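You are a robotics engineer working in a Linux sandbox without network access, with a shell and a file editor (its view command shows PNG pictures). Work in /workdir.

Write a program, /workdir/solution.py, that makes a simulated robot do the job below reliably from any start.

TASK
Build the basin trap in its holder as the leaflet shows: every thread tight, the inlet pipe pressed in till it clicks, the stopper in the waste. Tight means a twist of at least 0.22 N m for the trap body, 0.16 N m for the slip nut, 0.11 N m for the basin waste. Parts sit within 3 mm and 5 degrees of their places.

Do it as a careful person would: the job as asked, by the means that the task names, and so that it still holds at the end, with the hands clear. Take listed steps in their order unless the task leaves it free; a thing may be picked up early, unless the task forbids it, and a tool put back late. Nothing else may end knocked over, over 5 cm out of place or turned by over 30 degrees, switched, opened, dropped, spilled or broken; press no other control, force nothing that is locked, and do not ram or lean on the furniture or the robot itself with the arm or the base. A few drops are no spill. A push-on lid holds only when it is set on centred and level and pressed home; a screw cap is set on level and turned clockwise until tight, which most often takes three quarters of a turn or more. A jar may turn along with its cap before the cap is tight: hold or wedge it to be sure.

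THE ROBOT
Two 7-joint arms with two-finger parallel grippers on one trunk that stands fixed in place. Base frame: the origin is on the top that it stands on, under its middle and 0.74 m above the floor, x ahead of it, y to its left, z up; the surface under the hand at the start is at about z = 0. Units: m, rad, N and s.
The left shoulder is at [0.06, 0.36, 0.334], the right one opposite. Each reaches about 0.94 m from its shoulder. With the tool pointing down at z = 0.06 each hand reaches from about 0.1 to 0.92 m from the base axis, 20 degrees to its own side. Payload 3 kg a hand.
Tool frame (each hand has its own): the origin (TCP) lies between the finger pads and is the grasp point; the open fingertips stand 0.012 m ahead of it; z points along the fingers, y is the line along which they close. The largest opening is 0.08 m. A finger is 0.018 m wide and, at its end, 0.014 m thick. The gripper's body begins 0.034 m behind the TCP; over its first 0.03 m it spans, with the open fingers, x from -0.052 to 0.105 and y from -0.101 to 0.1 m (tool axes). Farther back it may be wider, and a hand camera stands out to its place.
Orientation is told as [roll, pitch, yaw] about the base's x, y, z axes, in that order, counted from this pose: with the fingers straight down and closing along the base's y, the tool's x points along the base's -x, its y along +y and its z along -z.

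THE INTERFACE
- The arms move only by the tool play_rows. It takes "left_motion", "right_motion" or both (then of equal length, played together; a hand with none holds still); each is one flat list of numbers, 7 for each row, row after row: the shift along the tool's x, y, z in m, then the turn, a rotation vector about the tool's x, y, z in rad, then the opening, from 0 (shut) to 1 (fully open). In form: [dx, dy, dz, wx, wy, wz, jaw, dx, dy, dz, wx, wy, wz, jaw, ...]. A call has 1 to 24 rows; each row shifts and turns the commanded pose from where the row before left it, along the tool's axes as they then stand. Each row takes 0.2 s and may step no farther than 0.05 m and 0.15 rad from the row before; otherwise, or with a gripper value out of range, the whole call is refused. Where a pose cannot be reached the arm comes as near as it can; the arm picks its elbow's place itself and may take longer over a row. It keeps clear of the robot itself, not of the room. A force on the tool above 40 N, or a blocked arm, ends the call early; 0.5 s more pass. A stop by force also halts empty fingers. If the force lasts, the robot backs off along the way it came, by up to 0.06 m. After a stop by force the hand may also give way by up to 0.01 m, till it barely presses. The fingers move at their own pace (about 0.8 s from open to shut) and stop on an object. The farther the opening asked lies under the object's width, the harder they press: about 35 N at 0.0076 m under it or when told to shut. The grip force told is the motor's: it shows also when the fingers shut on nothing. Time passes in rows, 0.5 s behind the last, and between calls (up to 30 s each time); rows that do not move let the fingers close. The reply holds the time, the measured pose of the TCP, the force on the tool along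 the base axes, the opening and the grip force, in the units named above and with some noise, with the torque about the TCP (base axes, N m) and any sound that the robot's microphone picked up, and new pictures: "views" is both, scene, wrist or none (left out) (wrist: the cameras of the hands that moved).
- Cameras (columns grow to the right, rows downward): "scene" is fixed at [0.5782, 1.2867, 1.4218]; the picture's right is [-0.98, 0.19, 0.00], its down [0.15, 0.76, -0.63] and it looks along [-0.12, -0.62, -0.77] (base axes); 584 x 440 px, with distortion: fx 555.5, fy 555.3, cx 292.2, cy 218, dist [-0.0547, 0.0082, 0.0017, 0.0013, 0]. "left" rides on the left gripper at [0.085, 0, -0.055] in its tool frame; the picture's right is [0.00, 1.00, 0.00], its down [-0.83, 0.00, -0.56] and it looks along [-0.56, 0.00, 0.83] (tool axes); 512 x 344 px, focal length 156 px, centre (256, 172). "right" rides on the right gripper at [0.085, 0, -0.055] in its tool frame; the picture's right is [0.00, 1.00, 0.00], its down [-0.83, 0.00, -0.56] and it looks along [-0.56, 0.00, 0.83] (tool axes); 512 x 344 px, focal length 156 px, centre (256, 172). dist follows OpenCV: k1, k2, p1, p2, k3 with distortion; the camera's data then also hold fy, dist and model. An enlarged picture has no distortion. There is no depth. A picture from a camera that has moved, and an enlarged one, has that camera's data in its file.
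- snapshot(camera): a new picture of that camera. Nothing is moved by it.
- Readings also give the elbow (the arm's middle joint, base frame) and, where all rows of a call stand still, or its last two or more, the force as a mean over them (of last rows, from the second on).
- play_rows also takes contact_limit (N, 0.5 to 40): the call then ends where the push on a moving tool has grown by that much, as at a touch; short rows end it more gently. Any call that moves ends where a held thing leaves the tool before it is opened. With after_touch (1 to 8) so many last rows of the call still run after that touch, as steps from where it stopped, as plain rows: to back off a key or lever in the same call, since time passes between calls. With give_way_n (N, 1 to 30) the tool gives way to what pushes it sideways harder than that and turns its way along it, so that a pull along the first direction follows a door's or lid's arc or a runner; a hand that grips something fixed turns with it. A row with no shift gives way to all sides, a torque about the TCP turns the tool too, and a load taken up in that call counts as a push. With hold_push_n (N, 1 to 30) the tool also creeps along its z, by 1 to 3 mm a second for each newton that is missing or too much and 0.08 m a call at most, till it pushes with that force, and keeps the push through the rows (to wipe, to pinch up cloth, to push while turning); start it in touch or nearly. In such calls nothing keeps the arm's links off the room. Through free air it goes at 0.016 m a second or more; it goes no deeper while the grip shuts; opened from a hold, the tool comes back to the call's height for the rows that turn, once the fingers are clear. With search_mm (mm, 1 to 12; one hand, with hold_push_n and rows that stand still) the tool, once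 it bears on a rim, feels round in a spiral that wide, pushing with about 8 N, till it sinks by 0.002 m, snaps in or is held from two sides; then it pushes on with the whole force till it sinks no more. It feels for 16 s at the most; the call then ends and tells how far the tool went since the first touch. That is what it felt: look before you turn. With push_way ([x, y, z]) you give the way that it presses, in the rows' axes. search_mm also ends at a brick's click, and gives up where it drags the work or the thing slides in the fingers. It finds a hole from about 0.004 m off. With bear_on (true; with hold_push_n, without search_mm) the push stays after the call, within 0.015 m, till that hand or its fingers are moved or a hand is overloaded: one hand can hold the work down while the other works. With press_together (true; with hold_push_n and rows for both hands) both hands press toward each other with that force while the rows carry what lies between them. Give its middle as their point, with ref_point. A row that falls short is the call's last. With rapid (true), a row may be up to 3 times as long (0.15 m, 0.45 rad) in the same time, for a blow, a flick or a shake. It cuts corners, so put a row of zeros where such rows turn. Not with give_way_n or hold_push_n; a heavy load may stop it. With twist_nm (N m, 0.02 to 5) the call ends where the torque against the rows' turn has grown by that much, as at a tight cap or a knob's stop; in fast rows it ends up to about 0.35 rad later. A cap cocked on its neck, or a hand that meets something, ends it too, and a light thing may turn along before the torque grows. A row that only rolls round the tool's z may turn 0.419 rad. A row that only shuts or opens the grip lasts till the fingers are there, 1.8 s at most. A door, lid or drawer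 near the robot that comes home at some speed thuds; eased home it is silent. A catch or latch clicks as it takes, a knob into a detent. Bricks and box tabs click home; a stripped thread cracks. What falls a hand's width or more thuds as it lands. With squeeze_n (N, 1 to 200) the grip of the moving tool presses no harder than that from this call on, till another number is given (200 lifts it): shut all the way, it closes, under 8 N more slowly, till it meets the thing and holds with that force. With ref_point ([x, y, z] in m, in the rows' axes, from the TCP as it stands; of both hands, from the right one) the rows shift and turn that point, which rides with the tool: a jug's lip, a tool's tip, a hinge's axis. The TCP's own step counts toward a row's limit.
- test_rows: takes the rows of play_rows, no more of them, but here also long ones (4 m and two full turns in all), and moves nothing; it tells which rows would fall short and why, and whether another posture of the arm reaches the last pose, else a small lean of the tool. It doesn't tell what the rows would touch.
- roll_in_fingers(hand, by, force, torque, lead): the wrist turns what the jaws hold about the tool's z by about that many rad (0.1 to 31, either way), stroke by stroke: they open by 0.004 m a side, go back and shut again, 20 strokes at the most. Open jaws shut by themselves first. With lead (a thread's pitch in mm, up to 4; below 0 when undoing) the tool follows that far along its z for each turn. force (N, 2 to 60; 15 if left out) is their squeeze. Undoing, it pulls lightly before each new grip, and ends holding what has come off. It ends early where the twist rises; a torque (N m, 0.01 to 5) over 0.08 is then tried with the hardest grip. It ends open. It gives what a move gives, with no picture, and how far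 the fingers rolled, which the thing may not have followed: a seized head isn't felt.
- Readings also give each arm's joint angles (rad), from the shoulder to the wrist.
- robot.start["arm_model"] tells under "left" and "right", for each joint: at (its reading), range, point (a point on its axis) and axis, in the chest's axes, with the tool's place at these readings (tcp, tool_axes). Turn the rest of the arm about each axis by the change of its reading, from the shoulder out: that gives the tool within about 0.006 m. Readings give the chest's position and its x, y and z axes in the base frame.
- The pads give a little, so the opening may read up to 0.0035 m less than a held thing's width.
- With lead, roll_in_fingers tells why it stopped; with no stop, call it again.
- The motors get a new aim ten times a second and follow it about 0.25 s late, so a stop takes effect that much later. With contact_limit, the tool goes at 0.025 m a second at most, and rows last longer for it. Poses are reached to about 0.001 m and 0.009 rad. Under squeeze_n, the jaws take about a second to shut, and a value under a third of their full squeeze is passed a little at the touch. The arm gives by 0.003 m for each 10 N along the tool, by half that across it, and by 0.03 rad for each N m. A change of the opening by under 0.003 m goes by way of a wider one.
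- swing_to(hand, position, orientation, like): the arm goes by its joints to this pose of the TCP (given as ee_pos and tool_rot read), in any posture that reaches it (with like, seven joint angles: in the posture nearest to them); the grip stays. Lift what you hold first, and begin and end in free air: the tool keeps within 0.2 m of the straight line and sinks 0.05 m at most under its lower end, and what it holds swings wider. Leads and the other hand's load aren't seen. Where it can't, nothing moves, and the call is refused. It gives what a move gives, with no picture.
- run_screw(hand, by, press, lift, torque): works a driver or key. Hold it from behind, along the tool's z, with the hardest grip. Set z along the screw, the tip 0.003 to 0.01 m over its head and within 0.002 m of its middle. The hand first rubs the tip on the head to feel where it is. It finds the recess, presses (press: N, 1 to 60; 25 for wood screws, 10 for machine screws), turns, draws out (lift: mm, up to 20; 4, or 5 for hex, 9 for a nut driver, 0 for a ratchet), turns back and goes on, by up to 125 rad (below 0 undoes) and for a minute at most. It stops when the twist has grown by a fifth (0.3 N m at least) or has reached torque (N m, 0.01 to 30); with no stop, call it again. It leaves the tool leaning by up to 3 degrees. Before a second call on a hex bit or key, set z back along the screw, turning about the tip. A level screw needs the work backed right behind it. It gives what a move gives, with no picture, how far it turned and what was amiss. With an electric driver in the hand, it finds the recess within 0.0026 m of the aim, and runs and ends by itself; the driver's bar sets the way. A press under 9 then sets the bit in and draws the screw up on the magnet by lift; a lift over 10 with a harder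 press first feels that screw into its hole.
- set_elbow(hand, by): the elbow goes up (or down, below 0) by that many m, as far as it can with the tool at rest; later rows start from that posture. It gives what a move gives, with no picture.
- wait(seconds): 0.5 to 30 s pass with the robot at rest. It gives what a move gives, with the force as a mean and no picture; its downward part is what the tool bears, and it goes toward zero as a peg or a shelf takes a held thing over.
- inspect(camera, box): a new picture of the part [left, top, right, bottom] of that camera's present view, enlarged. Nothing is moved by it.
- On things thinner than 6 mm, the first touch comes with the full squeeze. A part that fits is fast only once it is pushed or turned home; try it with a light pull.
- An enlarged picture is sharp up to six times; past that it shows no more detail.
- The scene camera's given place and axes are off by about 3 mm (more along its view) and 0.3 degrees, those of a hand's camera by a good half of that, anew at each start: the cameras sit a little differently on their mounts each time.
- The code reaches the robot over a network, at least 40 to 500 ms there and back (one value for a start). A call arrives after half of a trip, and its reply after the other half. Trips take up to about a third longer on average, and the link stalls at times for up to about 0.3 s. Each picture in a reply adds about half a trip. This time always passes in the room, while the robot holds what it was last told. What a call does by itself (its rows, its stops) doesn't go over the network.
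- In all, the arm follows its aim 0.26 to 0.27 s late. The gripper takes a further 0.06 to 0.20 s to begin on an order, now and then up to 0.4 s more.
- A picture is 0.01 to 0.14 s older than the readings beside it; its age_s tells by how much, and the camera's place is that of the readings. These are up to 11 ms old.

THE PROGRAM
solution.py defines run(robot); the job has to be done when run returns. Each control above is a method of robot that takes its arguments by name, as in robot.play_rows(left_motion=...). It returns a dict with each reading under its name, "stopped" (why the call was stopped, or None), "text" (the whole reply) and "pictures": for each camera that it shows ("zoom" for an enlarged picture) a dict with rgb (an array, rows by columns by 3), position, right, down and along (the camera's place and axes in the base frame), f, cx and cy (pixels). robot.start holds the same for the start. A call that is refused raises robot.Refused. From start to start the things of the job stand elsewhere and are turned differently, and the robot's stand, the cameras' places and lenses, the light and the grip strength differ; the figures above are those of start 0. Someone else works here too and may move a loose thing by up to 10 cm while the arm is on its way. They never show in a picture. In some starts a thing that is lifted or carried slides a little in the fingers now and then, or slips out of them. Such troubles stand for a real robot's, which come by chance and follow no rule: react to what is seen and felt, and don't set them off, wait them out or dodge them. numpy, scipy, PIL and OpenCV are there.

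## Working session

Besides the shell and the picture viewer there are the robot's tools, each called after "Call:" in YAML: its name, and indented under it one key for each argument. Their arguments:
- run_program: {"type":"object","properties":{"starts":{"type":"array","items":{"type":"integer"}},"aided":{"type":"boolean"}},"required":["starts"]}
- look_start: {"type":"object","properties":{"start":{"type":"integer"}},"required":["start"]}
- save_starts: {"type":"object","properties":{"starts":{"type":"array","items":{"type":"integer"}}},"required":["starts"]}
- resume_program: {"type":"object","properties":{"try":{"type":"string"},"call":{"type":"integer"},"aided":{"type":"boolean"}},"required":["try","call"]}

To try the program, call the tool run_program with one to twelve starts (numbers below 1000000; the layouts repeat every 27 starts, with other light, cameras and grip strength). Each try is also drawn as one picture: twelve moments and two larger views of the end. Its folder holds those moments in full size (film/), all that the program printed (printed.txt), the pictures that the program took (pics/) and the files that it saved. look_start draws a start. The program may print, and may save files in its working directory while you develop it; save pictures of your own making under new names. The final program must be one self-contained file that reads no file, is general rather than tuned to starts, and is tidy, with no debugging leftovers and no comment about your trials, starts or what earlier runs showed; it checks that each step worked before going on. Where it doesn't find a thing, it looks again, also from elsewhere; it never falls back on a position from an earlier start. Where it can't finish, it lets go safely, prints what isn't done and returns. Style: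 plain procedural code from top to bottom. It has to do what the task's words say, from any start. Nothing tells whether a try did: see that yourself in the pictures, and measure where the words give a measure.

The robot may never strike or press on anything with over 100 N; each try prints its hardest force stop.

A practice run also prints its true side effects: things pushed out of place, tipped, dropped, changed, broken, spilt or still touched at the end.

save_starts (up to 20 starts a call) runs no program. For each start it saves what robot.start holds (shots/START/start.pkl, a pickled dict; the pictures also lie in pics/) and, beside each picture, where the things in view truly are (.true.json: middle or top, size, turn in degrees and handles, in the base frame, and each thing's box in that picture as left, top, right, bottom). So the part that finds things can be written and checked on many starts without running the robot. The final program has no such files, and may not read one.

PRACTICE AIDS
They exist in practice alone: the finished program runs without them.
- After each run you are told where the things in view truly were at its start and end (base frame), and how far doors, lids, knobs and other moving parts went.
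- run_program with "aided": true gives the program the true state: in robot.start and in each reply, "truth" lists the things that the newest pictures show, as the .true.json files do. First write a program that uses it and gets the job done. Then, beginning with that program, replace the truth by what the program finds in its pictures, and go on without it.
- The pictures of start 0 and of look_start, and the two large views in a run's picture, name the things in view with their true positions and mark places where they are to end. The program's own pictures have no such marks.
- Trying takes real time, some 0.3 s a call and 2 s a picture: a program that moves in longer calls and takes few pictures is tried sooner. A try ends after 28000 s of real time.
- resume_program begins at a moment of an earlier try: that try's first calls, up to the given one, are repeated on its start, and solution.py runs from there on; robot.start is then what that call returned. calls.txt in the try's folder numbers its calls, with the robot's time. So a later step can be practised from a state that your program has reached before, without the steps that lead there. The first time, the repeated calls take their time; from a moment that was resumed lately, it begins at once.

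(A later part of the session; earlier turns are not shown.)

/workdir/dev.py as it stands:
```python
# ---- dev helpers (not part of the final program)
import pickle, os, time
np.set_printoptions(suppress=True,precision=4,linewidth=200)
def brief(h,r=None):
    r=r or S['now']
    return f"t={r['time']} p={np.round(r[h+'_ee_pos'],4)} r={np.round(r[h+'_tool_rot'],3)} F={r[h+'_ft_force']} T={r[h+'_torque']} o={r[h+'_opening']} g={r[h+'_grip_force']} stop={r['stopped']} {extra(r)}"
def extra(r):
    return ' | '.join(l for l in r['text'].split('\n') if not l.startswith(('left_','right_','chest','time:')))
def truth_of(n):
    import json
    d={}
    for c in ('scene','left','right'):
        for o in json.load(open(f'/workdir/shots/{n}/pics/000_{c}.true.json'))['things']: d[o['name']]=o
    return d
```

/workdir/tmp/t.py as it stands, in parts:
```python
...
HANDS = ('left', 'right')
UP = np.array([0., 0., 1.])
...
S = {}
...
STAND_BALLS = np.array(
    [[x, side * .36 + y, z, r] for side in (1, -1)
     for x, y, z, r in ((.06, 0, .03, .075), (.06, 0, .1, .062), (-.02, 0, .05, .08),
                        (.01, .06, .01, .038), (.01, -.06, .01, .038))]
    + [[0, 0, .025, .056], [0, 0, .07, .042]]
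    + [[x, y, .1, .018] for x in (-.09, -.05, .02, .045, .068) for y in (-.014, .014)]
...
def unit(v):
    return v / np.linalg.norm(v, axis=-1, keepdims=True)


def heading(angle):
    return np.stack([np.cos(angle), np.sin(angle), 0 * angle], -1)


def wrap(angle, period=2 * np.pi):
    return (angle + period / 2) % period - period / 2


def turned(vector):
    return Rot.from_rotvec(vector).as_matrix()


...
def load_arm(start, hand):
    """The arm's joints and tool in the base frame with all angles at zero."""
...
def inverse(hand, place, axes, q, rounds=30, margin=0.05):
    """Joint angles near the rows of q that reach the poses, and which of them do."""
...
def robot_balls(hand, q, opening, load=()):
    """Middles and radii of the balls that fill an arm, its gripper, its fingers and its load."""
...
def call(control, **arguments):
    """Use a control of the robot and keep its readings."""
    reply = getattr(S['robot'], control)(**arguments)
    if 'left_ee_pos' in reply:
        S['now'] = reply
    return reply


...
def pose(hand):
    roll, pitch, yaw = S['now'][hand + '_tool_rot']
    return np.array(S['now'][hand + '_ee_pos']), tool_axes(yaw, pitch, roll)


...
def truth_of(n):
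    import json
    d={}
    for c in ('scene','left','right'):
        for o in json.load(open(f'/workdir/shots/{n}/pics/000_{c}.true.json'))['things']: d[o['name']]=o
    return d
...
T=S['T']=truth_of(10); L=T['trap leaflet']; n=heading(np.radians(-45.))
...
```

View /workdir/tmp/a.png

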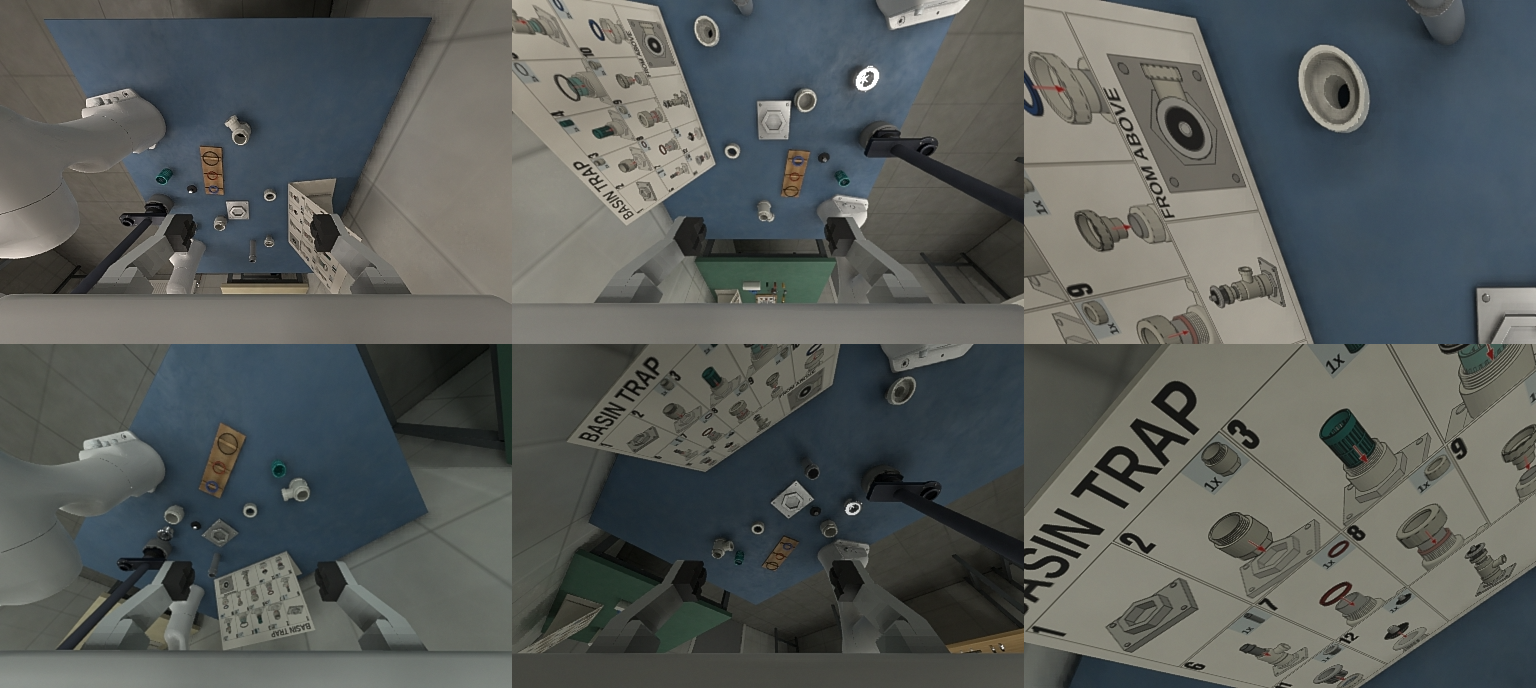

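```bash
cd /workdir
cat > src/10_parts.py <<'EOF'
# ---------------------------------------------------------------- the things of the job

def shape(colour, outline, rims, **more):
    """A turned part: its section as (radius, height) in mm, and which corners of it show as sharp circles."""
    outline = np.array(outline, float) / 1000
    return dict(colour=colour, outline=outline, rims=outline[rims], radius=outline[:, 0].max(),
                height=outline[:, 1].max(), **more)


PARTS = {
    'trap cup': shape('pale', [(0, 0), (22.5, 0), (22.5, 14), (28.95, 14.2), (29.1, 40.3), (24, 40.3), (25, 52),
                               (21, 52), (20.3, 51), (20.3, 14), (0, 14)], [3, 4, 6, 7]),
    'hair catcher': shape('teal', [(0, 0), (19.85, 0), (20, 52), (17.7, 52), (17.5, 2), (0, 2)], [1, 2, 3]),
    'cup seal': shape('black', [(26.2, 0), (28.85, 0), (29.1, 4), (25.75, 4)], [0, 1, 2, 3]),
    'trap body': shape('pale', [(25, 0), (29.55, 0), (29.5, 12), (26, 12), (26, 60), (24, 62), (18.5, 62), (19, 74),
                                (16.7, 74), (16.3, 60), (22, 60)], [1, 7, 8]),
    'dip pipe': shape('pale', [(13.5, 0), (15.75, 0), (16, 90), (19.4, 90), (19.4, 91.85), (16, 92), (16.05, 110),
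                               (13.5, 110)], [1, 4, 6, 7]),
    'neck seal': shape('red', [(17.3, 0), (19.25, 0), (19.55, 6), (16.5, 6)], [0, 1, 2, 3]),
    'slip nut': shape('pale', [(20, 0), (24.7, 0), (24.7, 22.3), (23, 24), (16.65, 24), (16.8, 20.3), (20, 20.3)],
                      [1, 2, 4, 5]),
    'inlet pipe': shape('pale', [(10.4, 0), (12.55, 0), (13, 15), (16, 15), (16, 32), (25.1, 32.5), (25.1, 48),
                                 (22.15, 48), (21.2, 47), (21.2, 35), (10.45, 35)], [1, 5, 6, 7, 10]),
    'waste washer': shape('blue', [(14.6, 0), (20.05, 0), (20.35, 4), (14.1, 4)], [0, 1, 2, 3]),
    'basin waste': shape('chrome', [(17, 0), (20.15, 0), (20.5, 29), (29.25, 29.1), (29.3, 35.9), (28, 37), (18, 37),
                                    (17, 36)], [1, 3, 4, 6]),
    'waste stopper': shape('black', [(0, 0), (16.5, 0), (16.5, 7), (21, 7), (21, 10), (7, 11), (7, 26.5), (5.5, 28),
                                     (0, 28)], [3, 4, 6]),
}
SEALS = ('cup seal', 'neck seal', 'waste washer')
OUTLET_REACH, OUTLET_HEIGHT, OUTLET_RADIUS = 0.0565, 0.038, 0.021
HOLDER_PLATE = (0.0602, 0.05, 0.0095)
HOLDER_HEXAGONS, HOLDER_TOP = (0.0237, 0.0342), 0.02245
BOARD, RIB_TOP = (0.11, 0.038, 0.01), 0.018
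LEAFLET_WIDTH, LEAFLET_DEPTH, LEAFLET_HEIGHT, LEAFLET_LEAN = 0.42, 0.195, 0.265, 0.125

EOF
cat > src/40_see.py <<'EOF'
# ---------------------------------------------------------------- pictures

def view_of(hand, picture):
    """A picture with its camera's data and the places of the arms when it was taken."""
    return dict(hand=hand, place=np.array(picture['position']), rgb=np.array(picture['rgb'], np.float32),
                axes=np.array([picture['right'], picture['down'], picture['along']]).T, f=picture['f'],
                middle=np.array([picture['cx'], picture['cy']]) - 0.5, readings=S['now'])


def camera(view, error=None):
    """The true place and axes of a view's camera, given how it sits on its mount."""
    error = S['mount error'][view['hand']] if error is None else error
    return view['place'] + view['axes'] @ error[:3], view['axes'] @ turned(error[3:])


def project(view, points, error=None):
    place, axes = camera(view, error)
    local = (points - place) @ axes
    return local[..., :2] / np.maximum(local[..., 2:], 1e-3) * view['f'] + view['middle']


def in_picture(view, pixels, border=1):
    return ((pixels > border) & (pixels < np.array(view['rgb'].shape[1::-1]) - 1 - border)).all(-1)


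def sample(image, pixels):
    """The image's values at rows of places between pixels; zero outside."""
    flat = np.asarray(pixels, np.float32).reshape(-1, 2)
    padded = np.resize(flat, (len(flat) // 1024 + 1, 1024, 2))
    values = cv2.remap(image, padded, None, cv2.INTER_LINEAR).reshape(-1, *image.shape[2:])
    return values[:len(flat)].reshape(pixels.shape[:-1] + image.shape[2:])


def present_view(hand):
    """The wide view that the hand's camera has now, without a picture."""
    (tcp, axes), view = pose(hand), S['lens'][hand]
    return dict(view, place=tcp + axes @ view['place'], axes=axes @ view['axes'])


def snapshot(hand):
    return view_of(hand, call('snapshot', camera=hand)['pictures'][hand])


def enlarge(hand, box):
    return view_of(hand, call('inspect', camera=hand, box=[int(v) for v in box])['pictures']['zoom'])


def close_up(hand, points):
    """An enlarged picture that shows all of the points."""
    view = present_view(hand)
    pixels, size = project(view, points), np.array(view['rgb'].shape[1::-1])
    half = size * np.clip((np.ptp(pixels, axis=0) / size).max(), 1 / 6, 1) / 2
    middle = np.clip((pixels.min(0) + pixels.max(0)) / 2, half, size - half)
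    return enlarge(hand, [*(middle - half), *(middle + half)])


def hidden_by_robot(view, points, swell=0.004, fingers=True):
    """Which of the points lie behind the robot's arms, feet or mast as the view's camera sees them."""
    eye, readings = camera(view)[0], view['readings']
    balls = [robot_balls(hand, readings[hand + '_joint angles'], readings[hand + '_opening']) for hand in HANDS]
    middles = np.vstack([STAND_BALLS[:, :3]] + [ball[0][0] for ball in balls]) - eye
    radii = np.concatenate([STAND_BALLS[:, 3]] + [ball[1] for ball in balls]) + swell
    keep = np.linalg.norm(middles, axis=1) > radii + 0.01
    rays = points - eye
    length = np.linalg.norm(rays, axis=1, keepdims=True)
    along = rays / length @ middles[keep].T
    nearest = np.clip(along, 0, length)
    return ((middles[keep] ** 2).sum(1) - 2 * nearest * along + nearest ** 2 < radii[keep] ** 2).any(1)


# ---------------------------------------------------------------- finding things on the table

MAP_CORNER, MAP_STEP, MAP_SIZE = np.array([-0.15, -0.6]), 0.0015, (800, 1000)
TABLE_COLOUR = np.array([52., 73., 97.])


def map_points(every):
    x, y = np.meshgrid(np.arange(0, MAP_SIZE[0], every), np.arange(0, MAP_SIZE[1], every))
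    return np.dstack([np.dstack([x, y]) * MAP_STEP + MAP_CORNER, 0 * x])


def ramp(value, low, high):
    return np.clip((value - low) / (high - low), 0, 1).astype(np.float32)


def colour_classes(rgb):
    """How much each pixel looks like each kind of thing, in a picture balanced on the table's colour."""
    total = rgb.sum(-1) + 12
    red, green, blue = np.moveaxis(rgb, -1, 0)
    blueness, greenness, light = (blue - red) / total, (2 * green - red - blue) / total, total / 234
    plain = ramp(np.abs(greenness), 0.14, 0.08)
    table = ramp(blueness, 0.09, 0.15) * plain * ramp(light, 0.22, 0.36)
    return dict(
        table=table, pale=ramp(blueness, 0.15, 0.09) * ramp(blueness, -0.16, -0.1) * plain * ramp(light, 0.3, 0.5),
        chrome=np.maximum(1 - table, ramp(light, 1.4, 1.8)) * ramp(blueness, -0.2, -0.12) * plain,
        teal=ramp(greenness, 0.1, 0.18) * ramp(blueness, 0.05, 0.12),
        black=ramp(light, 0.62, 0.42) * ramp(np.abs(blueness), 0.17, 0.1) * plain,
        red=ramp(greenness, -0.1, -0.2) * ramp(blueness, -0.1, -0.2),
        blue=ramp(blueness, 0.22, 0.3) * plain,
        wood=ramp(blueness, -0.1, -0.18) * ramp(greenness, -0.14, -0.08))


def table_map(views):
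    """Views from one place, the widest first, laid out on the table's plane."""
    points, eye = map_points(1), camera(views[0])[0]
    rgb, seen = np.zeros(points.shape, np.float32), np.zeros(points.shape[:2], bool)
    for view in views:
        pixels = project(view, points)
        inside = in_picture(view, pixels)
        rgb[inside], seen = sample(view['rgb'], pixels[inside]), seen | inside
    coarse = map_points(4)
    hidden = hidden_by_robot(views[0], coarse.reshape(-1, 3)).reshape(coarse.shape[:2])
    seen &= cv2.resize(hidden.astype(np.float32), MAP_SIZE) < 0.5
    seen &= np.linalg.norm(points[..., :2] - eye[:2], axis=-1) < 2.2 * eye[2]
    near = rgb[seen & (np.linalg.norm(points[..., :2] - [0.3, 0.1], axis=-1) < 0.5)][::7]
    blueness = (near[:, 2] - near[:, 0]) / (near.sum(1) + 12)
    balance = TABLE_COLOUR / np.median(near[blueness >= np.percentile(blueness, 85) - 0.06], axis=0)
    classes = colour_classes(cv2.GaussianBlur(rgb, (0, 0), 0.6) * balance.astype(np.float32))
    return dict(classes, eye=eye, seen=seen.astype(np.float32), views=views, balance=balance)


def on_map(chart, layer, points):
    """A layer's values where the camera sees these points in space."""
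    eye = chart['eye']
    scale = eye[2] / np.maximum(eye[2] - points[..., 2:], 1e-3)
    return sample(chart[layer], (eye[:2] + (points[..., :2] - eye[:2]) * scale - MAP_CORNER) / MAP_STEP)


def mask_solids(chart):
    """Mark as unseen what lies behind the leaflet or the trap."""
    coarse, eye = map_points(4), chart['eye']
    hidden = np.zeros(coarse.shape[:2], bool)
    for height in np.arange(0, min(LEAFLET_HEIGHT, eye[2]), 0.01):
        points = coarse + (eye - coarse) * height / eye[2]
        if 'leaflet' in S['solids']:
            planes = S['solids']['leaflet']
            hidden |= (points @ planes[:, :3].T - planes[:, 3]).max(-1) < 0.003
        if S['built'] and height < trap_top():
            hidden |= np.linalg.norm(points[..., :2] - S['holder'][:2], axis=-1) < 0.031
    chart['seen'] *= cv2.resize(hidden.astype(np.float32), MAP_SIZE) < 0.5


def placed(local, poses):
    """Points of a thing in the base frame, for rows of its x, y and yaw."""
    along = heading(poses[:, 2:3])
    return (poses[:, None] * [1, 1, 0] + local[:, :1] * along + local[:, 1:2] * np.cross(UP, along)
            + local[:, 2:] * UP)


def find_flat_thing(charts, colour, inside, outside, filling, yaws, coarse):
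    """The x, y and yaw at which points inside a border have the colour and points outside it the table's."""
    def score(poses, spread):
        total = weight = filled = room = 0
        for chart in charts:
            inner, outer = placed(inside(spread), poses), placed(outside(spread), poses)
            seen = on_map(chart, 'seen', inner) * on_map(chart, 'seen', outer)
            total = total + (seen * on_map(chart, colour, inner) * on_map(chart, 'table', outer)).sum(1)
            weight = weight + seen.sum(1)
            middle = placed(filling, poses)
            seen = on_map(chart, 'seen', middle)
            filled, room = filled + (seen * on_map(chart, colour, middle)).sum(1), room + seen.sum(1)
        return total / (weight + 0.2 * len(inside(spread))) * filled / (room + 1)

    spots = map_points(int(coarse / MAP_STEP)).reshape(-1, 3)
    spots = spots[np.max([on_map(chart, 'seen', spots) * on_map(chart, colour, spots) for chart in charts], 0) > 0.3]
    spots = spots[np.linalg.norm(spots, axis=1) < 0.85]
    if not len(spots):
        return np.zeros(3), 0.0
    scores = np.array([score(spots + yaw * UP, coarse) for yaw in yaws])
    turn, spot = np.unravel_index(scores.argmax(), scores.shape)
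    best, steps = spots[spot] + yaws[turn] * UP, np.array([coarse, coarse, yaws[1] - yaws[0]])
    grid = np.mgrid[-4:5, -4:5, -4:5].reshape(3, -1).T / 4
    for share in (1.5, 0.7, 0.3):
        poses = best + grid * steps * share
        scores = score(poses, max(0.004, coarse * share / 3))
        top = scores > 0.98 * scores.max()
        best = poses[top].mean(0) if top.any() else best
    return best, scores.max()


def find_slab(charts, colour, size):
    """The place of a rectangular slab."""
    side = np.linspace(-0.8, 0.8, 6)
    border = np.array([(s, e) for e in (-1, 1) for s in side] + [(e, s) for e in (-1, 1) for s in side])
    outward = np.pad(np.trunc(border), ((0, 0), (0, 1)))
    border = np.column_stack([border * size[:2], np.full(len(border), size[2] / 2)])
    return find_flat_thing(charts, colour, lambda spread: border - spread * outward,
                           lambda spread: border + (spread + 0.003) * outward, border * [0.5, 0.6, 2],
                           np.radians(np.arange(0, 180, 7.5)), 0.009)


def find_leaflet(charts):
    """The leaflet's faces as planes; its pose is that of the middle of its foot, with y to the back."""
    half, slope = LEAFLET_WIDTH / 2, unit(np.array([0, LEAFLET_LEAN, LEAFLET_HEIGHT]))
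    across, rise = np.eye(3)[0], np.linspace(0.01, 0.16, 5)
    border = np.array([x * across for x in np.linspace(-0.9, 0.9, 10) * half]
                      + [e * half * across + r * slope for e in (-1, 1) for r in rise])
    inward = np.array([slope] * 10 + [across] * 5 + [-across] * 5)
    outward = np.array([[0, -1, 0]] * 10 + [-across] * 5 + [across] * 5)
    filling = np.array([x * half * across + r * slope for x in (-.8, -.3, .3, .8) for r in (0.04, 0.12, 0.2)])
    shifted = np.array([0, -0.02, 0])
    place, score = find_flat_thing(charts, 'pale', lambda spread: border + spread * inward + shifted,
                                   lambda spread: border + spread * outward + shifted, filling + shifted,
                                   np.radians(np.arange(0, 360, 7.5)), 0.024)
    x = heading(place[2])
    y, foot = np.cross(UP, x), placed(shifted[None], place[None])[0, 0]
    front = slope[1] * UP - slope[2] * y
    return np.array([[*x, x @ foot + half], [*-x, half - x @ foot], [*y, y @ foot + LEAFLET_DEPTH],
                     [*UP, LEAFLET_HEIGHT], [*front, front @ foot]]), score


def find_wall(charts):
    """The wall as a plane: it stands on the table's far edge, which is square with the holder."""
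    sides = heading(S['holder'][2] + np.arange(4) * np.pi / 2)
    away = sides[1::2][np.argmax(sides[1::2] @ S['solids']['leaflet'][2, :3])]
    points = map_points(4)
    table = np.max([on_map(chart, 'seen', points) * on_map(chart, 'table', points) for chart in charts], 0) > 0.8
    table = cv2.morphologyEx(table.astype(np.uint8), cv2.MORPH_OPEN, np.ones((5, 5))) > 0
    return np.array([[*-away, -np.percentile(points[table] @ away, 99.8)]])


def outline_score(chart, name, feet):
    """How well an upright part with its foot at these places matches its colour's outline, and how much is seen."""
    part, eye = PARTS[name], chart['eye']
    corners = part['outline'][cv2.convexHull(np.float32(part['outline']), returnPoints=False)[:, 0]]
    around = heading(np.linspace(0, 2 * np.pi, 20, endpoint=False))[:, :2]
    scale = eye[2] / (eye[2] - feet[:, 2:] - corners[:, 1])
    reach = ((feet[:, :2] - eye[:2]) @ around.T)[..., None] + corners[:, 0]
    outermost = (reach * scale[:, None]).argmax(-1)
    scale = np.take_along_axis(scale, outermost, 1)[..., None]
    border = eye[:2] + (feet[:, None, :2] - eye[:2] + corners[outermost, :1] * around) * scale

    def layer(kind, outward):
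        return sample(chart[kind], (border + outward * around - MAP_CORNER) / MAP_STEP)

    seen = layer('seen', 0.003) * layer('seen', -0.003)
    match = layer(part['colour'], -0.0022) * (1 - layer(part['colour'], 0.003))
    return (seen * match).mean(1), seen.mean(1)


def rest_height(name, places):
    """How high the foot of a part lies at these places: seals rest on the ribs of their board."""
    if name not in SEALS or S['board'] is None:
        return np.zeros(len(places))
    along = heading(S['board'][2])[:2]
    local = (places[:, :2] - S['board'][:2]) @ np.array([along, [-along[1], along[0]]]).T
    return np.where((np.abs(local) < BOARD[:2]).all(1), RIB_TOP, 0.0)


def outline_candidates(charts, name, count=4):
    """The few places where a part's outline fits best."""
    part, feet = PARTS[name], map_points(2)
    near = np.zeros(feet.shape[:2], np.float32)
    for chart in charts:
        size = int(2 * part['radius'] / MAP_STEP) | 1
        chart['near'] = cv2.blur(chart[part['colour']] * chart['seen'], (size, size))
        near = np.maximum(near, on_map(chart, 'near', feet + part['height'] / 2 * UP))
    likely = (near > (0.08 if name in SEALS else 0.25)) & (np.linalg.norm(feet, axis=-1) < 0.95)
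    if not likely.any():
        return []
    feet[likely, 2] = rest_height(name, feet[likely])
    match, weight = np.zeros_like(near), np.zeros_like(near)
    for chart in charts:
        one = np.zeros_like(near)
        one[likely], seen = outline_score(chart, name, feet[likely])
        match += (one + cv2.dilate(one, np.ones((3, 3)))) / 2
        weight[likely] += seen
    score, found = match * likely / np.maximum(weight + 0.1, 0.8), []
    while len(found) < count and score.max() > 0.25:
        best = np.unravel_index(score.argmax(), score.shape)
        found.append((feet[best].copy(), float(score[best])))
        score[np.linalg.norm(feet[..., :2] - feet[best][:2], axis=-1) < 0.03] = 0
    return found

EOF
cat >> dev.py <<'EOF'
def init_offline(st):
    S.update(now=st,arm={h:load_arm(st,h) for h in HANDS},random=np.random.default_rng(0),load={h:() for h in HANDS},jaw={h:1. for h in HANDS},solids={},built=[],board=None)
    S['mount error']={h:np.zeros(6) for h in HANDS}
EOF
cat > tmp/f1.py <<'EOF'
import glob,sys
from PIL import Image
ims=[]
for s in (0,1,6,12,15,17):
    init_offline(pickle.load(open(f'/workdir/shots/{s}/start.pkl','rb'))); T=truth_of(s)
    o,S['now']=pickle.load(open(glob.glob(f'/workdir/runs/007_start{s}/survey.pkl')[0],'rb'))
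    t0=time.time()
    charts=[table_map([view_of(h,p) for hh,k,p in o if hh==h]) for h in HANDS]; t1=time.time()
    S['solids']['leaflet'],sc=find_leaflet(charts); L=T['trap leaflet']; pl=S['solids']['leaflet']; c=np.array(L['centre'])*[1,1,0]
    print(s,'leaflet',round(sc,2),'yaw err',round(np.degrees(wrap(np.arctan2(pl[0,1],pl[0,0])-np.radians(L['yaw']))),1),'dx',round(pl[0,3]-.21-pl[0,:3]@c,3),'dy',round(pl[2,3]-.0965-pl[2,:3]@c,3),end=' '); t2=time.time()
    for c in charts: mask_solids(c)
    S['holder'],sc=find_slab(charts,'pale',HOLDER_PLATE); S['board'],sb=find_slab(charts,'wood',BOARD); w=find_wall(charts)[0]; t3=time.time()
    print('holder',S['holder'],round(sc,2),'board',round(sb,2),round(np.degrees(wrap(S['board'][2]-np.radians(T['cup seal']['yaw']),np.pi)),1),'wall',round(w[:2]@S['holder'][:2]-w[3],3))
    for n in PARTS:
        cs=outline_candidates(charts,n); t=T.get(n); 
        if t is None: continue
        c=np.array(t['centre'])-(n=='trap body')*0.0135*heading(np.radians(t['yaw']))
        d=[np.linalg.norm(f[:2]-c[:2]) for f,sc in cs]
        if not d or d[0]>0.005 or cs[0][1]<0.6 or (len(cs)>1 and cs[1][1]>cs[0][1]-.2): print('   ',n,' '.join(f'{sc:.2f}@{dd*1000:.0f}' for (f,sc),dd in zip(cs,d)))
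    print('   time',np.diff([t0,t1,t2,t3,time.time()]))
    if s in (1,17):
        for c in charts:
            im=np.dstack([c['pale']+c['red']+c['wood']*.6,c['pale']+c['teal']+c['wood']*.3+c['black']*.5,c['pale']+c['table']*.4+c['blue']+c['black']*.5])*(0.3+0.7*c['seen'][...,None])
            ims.append((np.clip(im,0,1)*255).astype('u1')[150:850,80:530])
Image.fromarray(np.hstack(ims)).save('/workdir/tmp/a.png')
EOF
cat src/*.py dev.py tmp/f1.py > tmp/t.py; python3 tmp/t.py
```

```text
0 leaflet 0.46 yaw err -0.1 dx 0.001 dy 0.007 holder [0.3458 0.1471 0.7863] 0.89 board 0.06 0.0 wall 0.484
    trap cup 0.61@2 0.46@549 0.35@446 0.34@224
    hair catcher 0.57@4
    cup seal 
    trap body 0.60@4 0.54@757 0.32@510 0.32@732
    neck seal 0.49@1
    inlet pipe 0.75@212 0.70@2 0.41@448 0.38@201
    waste washer 0.37@1
    basin waste 0.74@4 0.55@203 0.46@547 0.31@575
   time [6.7221 3.7106 7.0875 9.7375]
1 leaflet 0.53 yaw err -0.2 dx 0.003 dy 0.003 holder [ 0.3403 -0.0508  1.5728] 0.89 board 0.08 0.6 wall 0.489
    trap cup 0.79@2 0.61@153 0.44@456 0.34@317
    hair catcher 0.42@5
    cup seal 0.29@571
    dip pipe 0.49@651 0.45@704 0.42@673 0.36@575
    inlet pipe 0.67@2 0.50@399 0.39@295 0.37@462
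    waste washer 0.36@2
    basin waste 0.59@2 0.57@161 0.44@559 0.36@306
    waste stopper 0.41@1 0.29@588 0.29@659 0.28@619
   time [4.3283 2.7034 6.8706 9.6096]
6 leaflet 0.6 yaw err -0.7 dx -0.006 dy 0.002 holder [0.3405 0.1521 1.5685] 0.88 board 0.1 0.3 wall 0.494
    hair catcher 0.52@8
    cup seal 0.52@1 0.27@1037
    trap body 0.55@2 0.42@260 0.41@345 0.33@230
    dip pipe 0.51@1 0.43@434 0.43@250 0.39@479
    waste washer 0.35@2
    waste stopper 0.48@1 0.37@668 0.30@559
   time [4.5009 2.2805 6.3261 6.6988]
12 leaflet 0.71 yaw err 0.0 dx -0.002 dy 0.003 holder [0.2759 0.0767 0.7885] 0.89 board 0.09 0.2 wall 0.493
    hair catcher 0.56@2
    cup seal 0.50@1 0.32@387 0.32@419 0.30@402
    dip pipe 0.53@3 0.47@121 0.32@959 0.30@534
    waste washer 0.38@0
    waste stopper 0.57@2 0.37@785 0.33@782 0.32@783
   time [ 2.5888  1.8809  5.3122 10.7536]
15 leaflet 0.57 yaw err -0.1 dx 0.004 dy 0.006 holder [0.3431 0.0492 1.5745] 0.78 board 0.05 0.3 wall 0.493
    hair catcher 0.54@2
    cup seal 0.27@609 0.26@500 0.25@688
    dip pipe 0.48@1 0.43@552 0.41@508 0.36@523
    neck seal 0.52@5
    inlet pipe 0.58@4 0.42@210 0.35@83 0.34@418
    waste washer 0.31@4
    basin waste 0.60@2 0.53@280 0.36@467 0.32@99
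    waste stopper 0.47@5 0.29@924 0.29@825 0.29@825
   time [5.4015 2.6266 7.607  9.0071]
17 leaflet 0.62 yaw err -0.3 dx -0.0 dy 0.004 holder [0.2737 0.0758 0.787 ] 0.89 board 0.11 -1.1 wall 0.497
    hair catcher 0.60@2
    cup seal 0.34@465 0.30@447 0.27@430 0.27@396
    dip pipe 0.59@4 0.49@232 0.40@263 0.36@269
    waste washer 0.40@1
   time [2.9713 2.1183 5.5231 9.2002]
```

View /workdir/tmp/a.png

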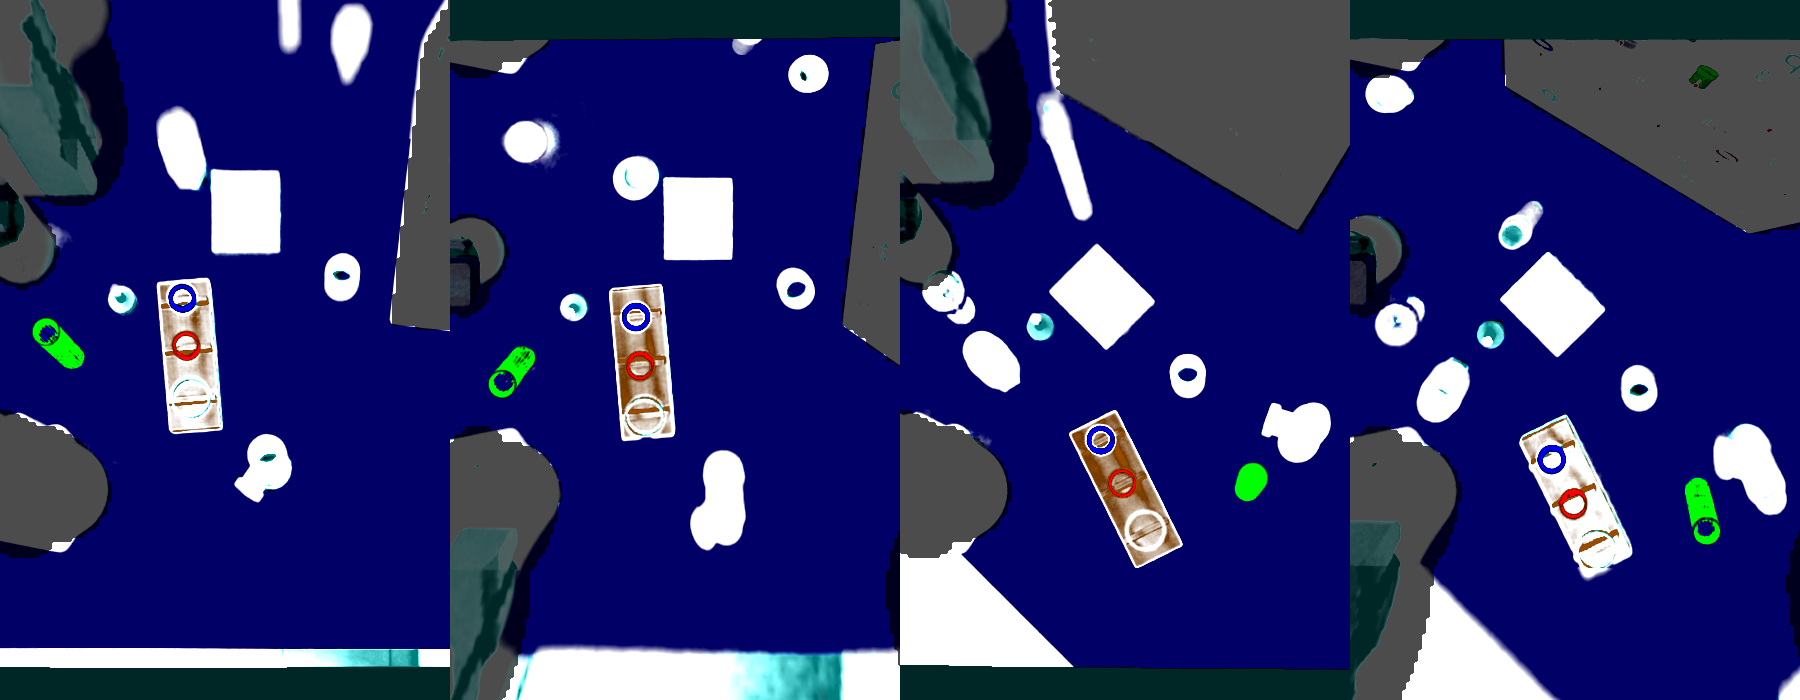

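```bash
cd /workdir; cat > tmp/f2.py <<'EOF'
import glob,collections
D=collections.defaultdict(list)
for s in (0,1,6,12,15,17):
    init_offline(pickle.load(open(f'/workdir/shots/{s}/start.pkl','rb'))); T=truth_of(s)
    o,S['now']=pickle.load(open(glob.glob(f'/workdir/runs/007_start{s}/survey.pkl')[0],'rb'))
    for h in HANDS:
        vs=[view_of(h,p) for hh,k,p in o if hh==h]; ch=table_map(vs)
        A=heading(np.linspace(0,6.28,24))
        pts={}
        for n,t in T.items():
            c=np.array(t['centre'])*[1,1,0]-(n=='trap body')*0.0135*heading(np.radians(t['yaw'])); top=t['foot_top_z'][1]
            r={'trap cup':.023,'hair catcher':.0188,'cup seal':.0275,'trap body':.018,'dip pipe':.0148,'neck seal':.018,'slip nut':.02,'inlet pipe':.0235,'waste washer':.017,'basin waste':.024,'waste stopper':.016,'seal board':.03}.get(n)
            if r is None: continue
            pts[n]=c+A*r+UP*(0.01 if n in('waste stopper','seal board') else top)
            if n in ('dip pipe','trap cup','inlet pipe'):
                u=unit((ch['eye']-c)*[1,1,0]); pts[n+' side']=c+u*.016+UP*np.linspace(.002,.02,10)[:,None]
                pts['table near '+n]=c+u*.036+A*.001
        for n,P in pts.items():
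            for v in vs[1:]:
                u=project(v,P)
                if in_picture(v,u).all() and on_map(ch,'seen',P).all():
                    rgb=np.median(sample(v['rgb'],u),0)*ch['balance']; tot=rgb.sum()+12
                    D[n].append([(rgb[2]-rgb[0])/tot,(2*rgb[1]-rgb[0]-rgb[2])/tot,tot/234]); break
for n,v in D.items(): print(f'{n:24s}',len(v),'blue',np.round(np.percentile(v,[0,50,100],axis=0).T,2).tolist())
EOF
cat src/*.py dev.py tmp/f2.py > tmp/t.py; python3 tmp/t.py
```

```text
trap cup                 11 blue [[0.04, 0.05, 0.15], [-0.01, 0.01, 0.03], [0.96, 1.76, 2.23]]
trap cup side            12 blue [[0.04, 0.06, 0.07], [0.01, 0.01, 0.02], [0.84, 1.36, 1.81]]
table near trap cup      12 blue [[0.17, 0.19, 0.2], [-0.02, -0.01, 0.01], [0.47, 0.81, 0.93]]
hair catcher             9 blue [[0.2, 0.21, 0.25], [0.01, 0.09, 0.19], [0.69, 1.22, 1.4]]
cup seal                 9 blue [[-0.1, -0.04, -0.01], [-0.03, 0.02, 0.04], [0.38, 0.66, 1.09]]
dip pipe                 6 blue [[0.05, 0.09, 0.17], [-0.02, -0.0, 0.01], [0.89, 1.15, 1.24]]
dip pipe side            10 blue [[0.08, 0.1, 0.16], [-0.02, -0.0, 0.01], [0.49, 0.75, 0.89]]
table near dip pipe      10 blue [[0.18, 0.19, 0.21], [-0.02, -0.01, -0.0], [0.72, 0.91, 1.01]]
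neck seal                11 blue [[-0.42, -0.22, -0.12], [-0.28, -0.13, -0.01], [0.45, 0.97, 1.11]]
waste washer             12 blue [[0.1, 0.3, 0.35], [-0.11, -0.09, -0.02], [0.9, 1.05, 1.17]]
trap body                10 blue [[0.04, 0.06, 0.12], [-0.05, 0.01, 0.02], [0.87, 1.76, 2.11]]
inlet pipe side          10 blue [[0.05, 0.07, 0.16], [-0.02, 0.01, 0.03], [0.58, 0.84, 1.61]]
table near inlet pipe    10 blue [[0.17, 0.2, 0.21], [-0.03, -0.01, -0.0], [0.67, 0.86, 1.0]]
seal board               9 blue [[-0.16, -0.14, -0.1], [0.0, 0.02, 0.03], [1.02, 1.13, 1.34]]
inlet pipe               8 blue [[0.05, 0.06, 0.15], [-0.02, 0.01, 0.02], [1.17, 1.87, 2.22]]
basin waste              9 blue [[0.05, 0.06, 0.09], [-0.01, -0.0, 0.01], [1.02, 1.79, 3.52]]
waste stopper            10 blue [[0.04, 0.06, 0.09], [-0.0, 0.0, 0.01], [0.36, 0.44, 0.52]]
slip nut                 10 blue [[0.03, 0.05, 0.06], [0.01, 0.01, 0.01], [1.83, 2.25, 2.41]]
```

```bash
cd /workdir && ls -la . src tmp runs
```

```text
.:
total 88
drwxr-xr-x  8 agent agent  4096 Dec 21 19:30 .
drwxr-xr-x 22 root  root   4096 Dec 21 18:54 ..
-rw-r--r--  1 agent agent   956 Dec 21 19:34 dev.py
-rw-r--r--  1 agent agent  2420 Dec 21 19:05 devlib.py
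-rw-r--r--  1 agent agent  1255 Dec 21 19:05 ex1.py
-rw-r--r--  1 agent agent  4526 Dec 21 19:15 ex2.py
-rw-r--r--  1 agent agent  2497 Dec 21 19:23 ex3.py
-rw-r--r--  1 agent agent  1101 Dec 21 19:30 ex4.py
-rw-r--r--  1 agent agent  1611 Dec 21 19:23 exhead.py
-rw-r--r--  1 agent agent   657 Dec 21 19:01 mont.py
drwxr-xr-x  2 agent agent  4096 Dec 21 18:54 pics
drwxr-xr-x 13 agent agent  4096 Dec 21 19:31 runs
drwxr-xr-x 22 agent agent  4096 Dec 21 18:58 shots
-rw-r--r--  1 agent agent 16231 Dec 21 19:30 solution.py
drwxr-xr-x  2 agent agent  4096 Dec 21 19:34 src
drwxr-xr-x  3 agent agent  4096 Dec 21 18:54 start0
drwxr-xr-x  2 agent agent  4096 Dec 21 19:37 tmp

runs:
total 52
drwxr-xr-x 13 agent agent 4096 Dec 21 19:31 .
drwxr-xr-x  8 agent agent 4096 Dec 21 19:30 ..
drwxr-xr-x  4 agent agent 4096 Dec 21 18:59 002_start0
drwxr-xr-x  4 agent agent 4096 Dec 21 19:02 003_start6
drwxr-xr-x  4 agent agent 4096 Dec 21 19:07 004_start6
drwxr-xr-x  4 agent agent 4096 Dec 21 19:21 005_start9
drwxr-xr-x  4 agent agent 4096 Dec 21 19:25 006_start10
drwxr-xr-x  4 agent agent 4096 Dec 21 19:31 007_start0
drwxr-xr-x  4 agent agent 4096 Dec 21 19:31 007_start1
drwxr-xr-x  4 agent agent 4096 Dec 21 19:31 007_start12
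drwxr-xr-x  4 agent agent 4096 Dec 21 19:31 007_start15
drwxr-xr-x  4 agent agent 4096 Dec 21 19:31 007_start17
drwxr-xr-x  4 agent agent 4096 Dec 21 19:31 007_start6

src:
total 52
drwxr-xr-x 2 agent agent  4096 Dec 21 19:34 .
drwxr-xr-x 8 agent agent  4096 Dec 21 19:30 ..
-rw-r--r-- 1 agent agent   482 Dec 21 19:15 00_head.py
-rw-r--r-- 1 agent agent  2483 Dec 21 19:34 10_parts.py
-rw-r--r-- 1 agent agent  9194 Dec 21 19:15 20_kin.py
-rw-r--r-- 1 agent agent  4746 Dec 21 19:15 30_move.py
-rw-r--r-- 1 agent agent 14102 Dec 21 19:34 40_see.py

tmp:
total 4108
drwxr-xr-x 2 agent agent    4096 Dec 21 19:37 .
drwxr-xr-x 8 agent agent    4096 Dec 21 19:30 ..
-rw-r--r-- 1 agent agent  265039 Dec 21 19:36 a.png
-rw-r--r-- 1 agent agent 1924730 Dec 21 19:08 b.png
-rw-r--r-- 1 agent agent    1920 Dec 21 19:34 f1.py
-rw-r--r-- 1 agent agent    1601 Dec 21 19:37 f2.py
-rw-r--r-- 1 agent agent    1371 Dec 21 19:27 geo.py
-rw-r--r-- 1 agent agent    1114 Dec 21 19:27 geo1.py
-rw-r--r-- 1 agent agent  357872 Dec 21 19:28 geo10.png
-rw-r--r-- 1 agent agent    5254 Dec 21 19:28 geo2.py
-rw-r--r-- 1 agent agent 1567862 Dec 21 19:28 geo9.png
-rw-r--r-- 1 agent agent     755 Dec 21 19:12 ov.py
-rw-r--r-- 1 agent agent     839 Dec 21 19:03 rect.py
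-rw-r--r-- 1 agent agent   33564 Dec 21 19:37 t.py
-rw-r--r-- 1 agent agent    1123 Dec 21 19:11 top.py
-rw-r--r-- 1 agent agent    1261 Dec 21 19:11 tri.py
```

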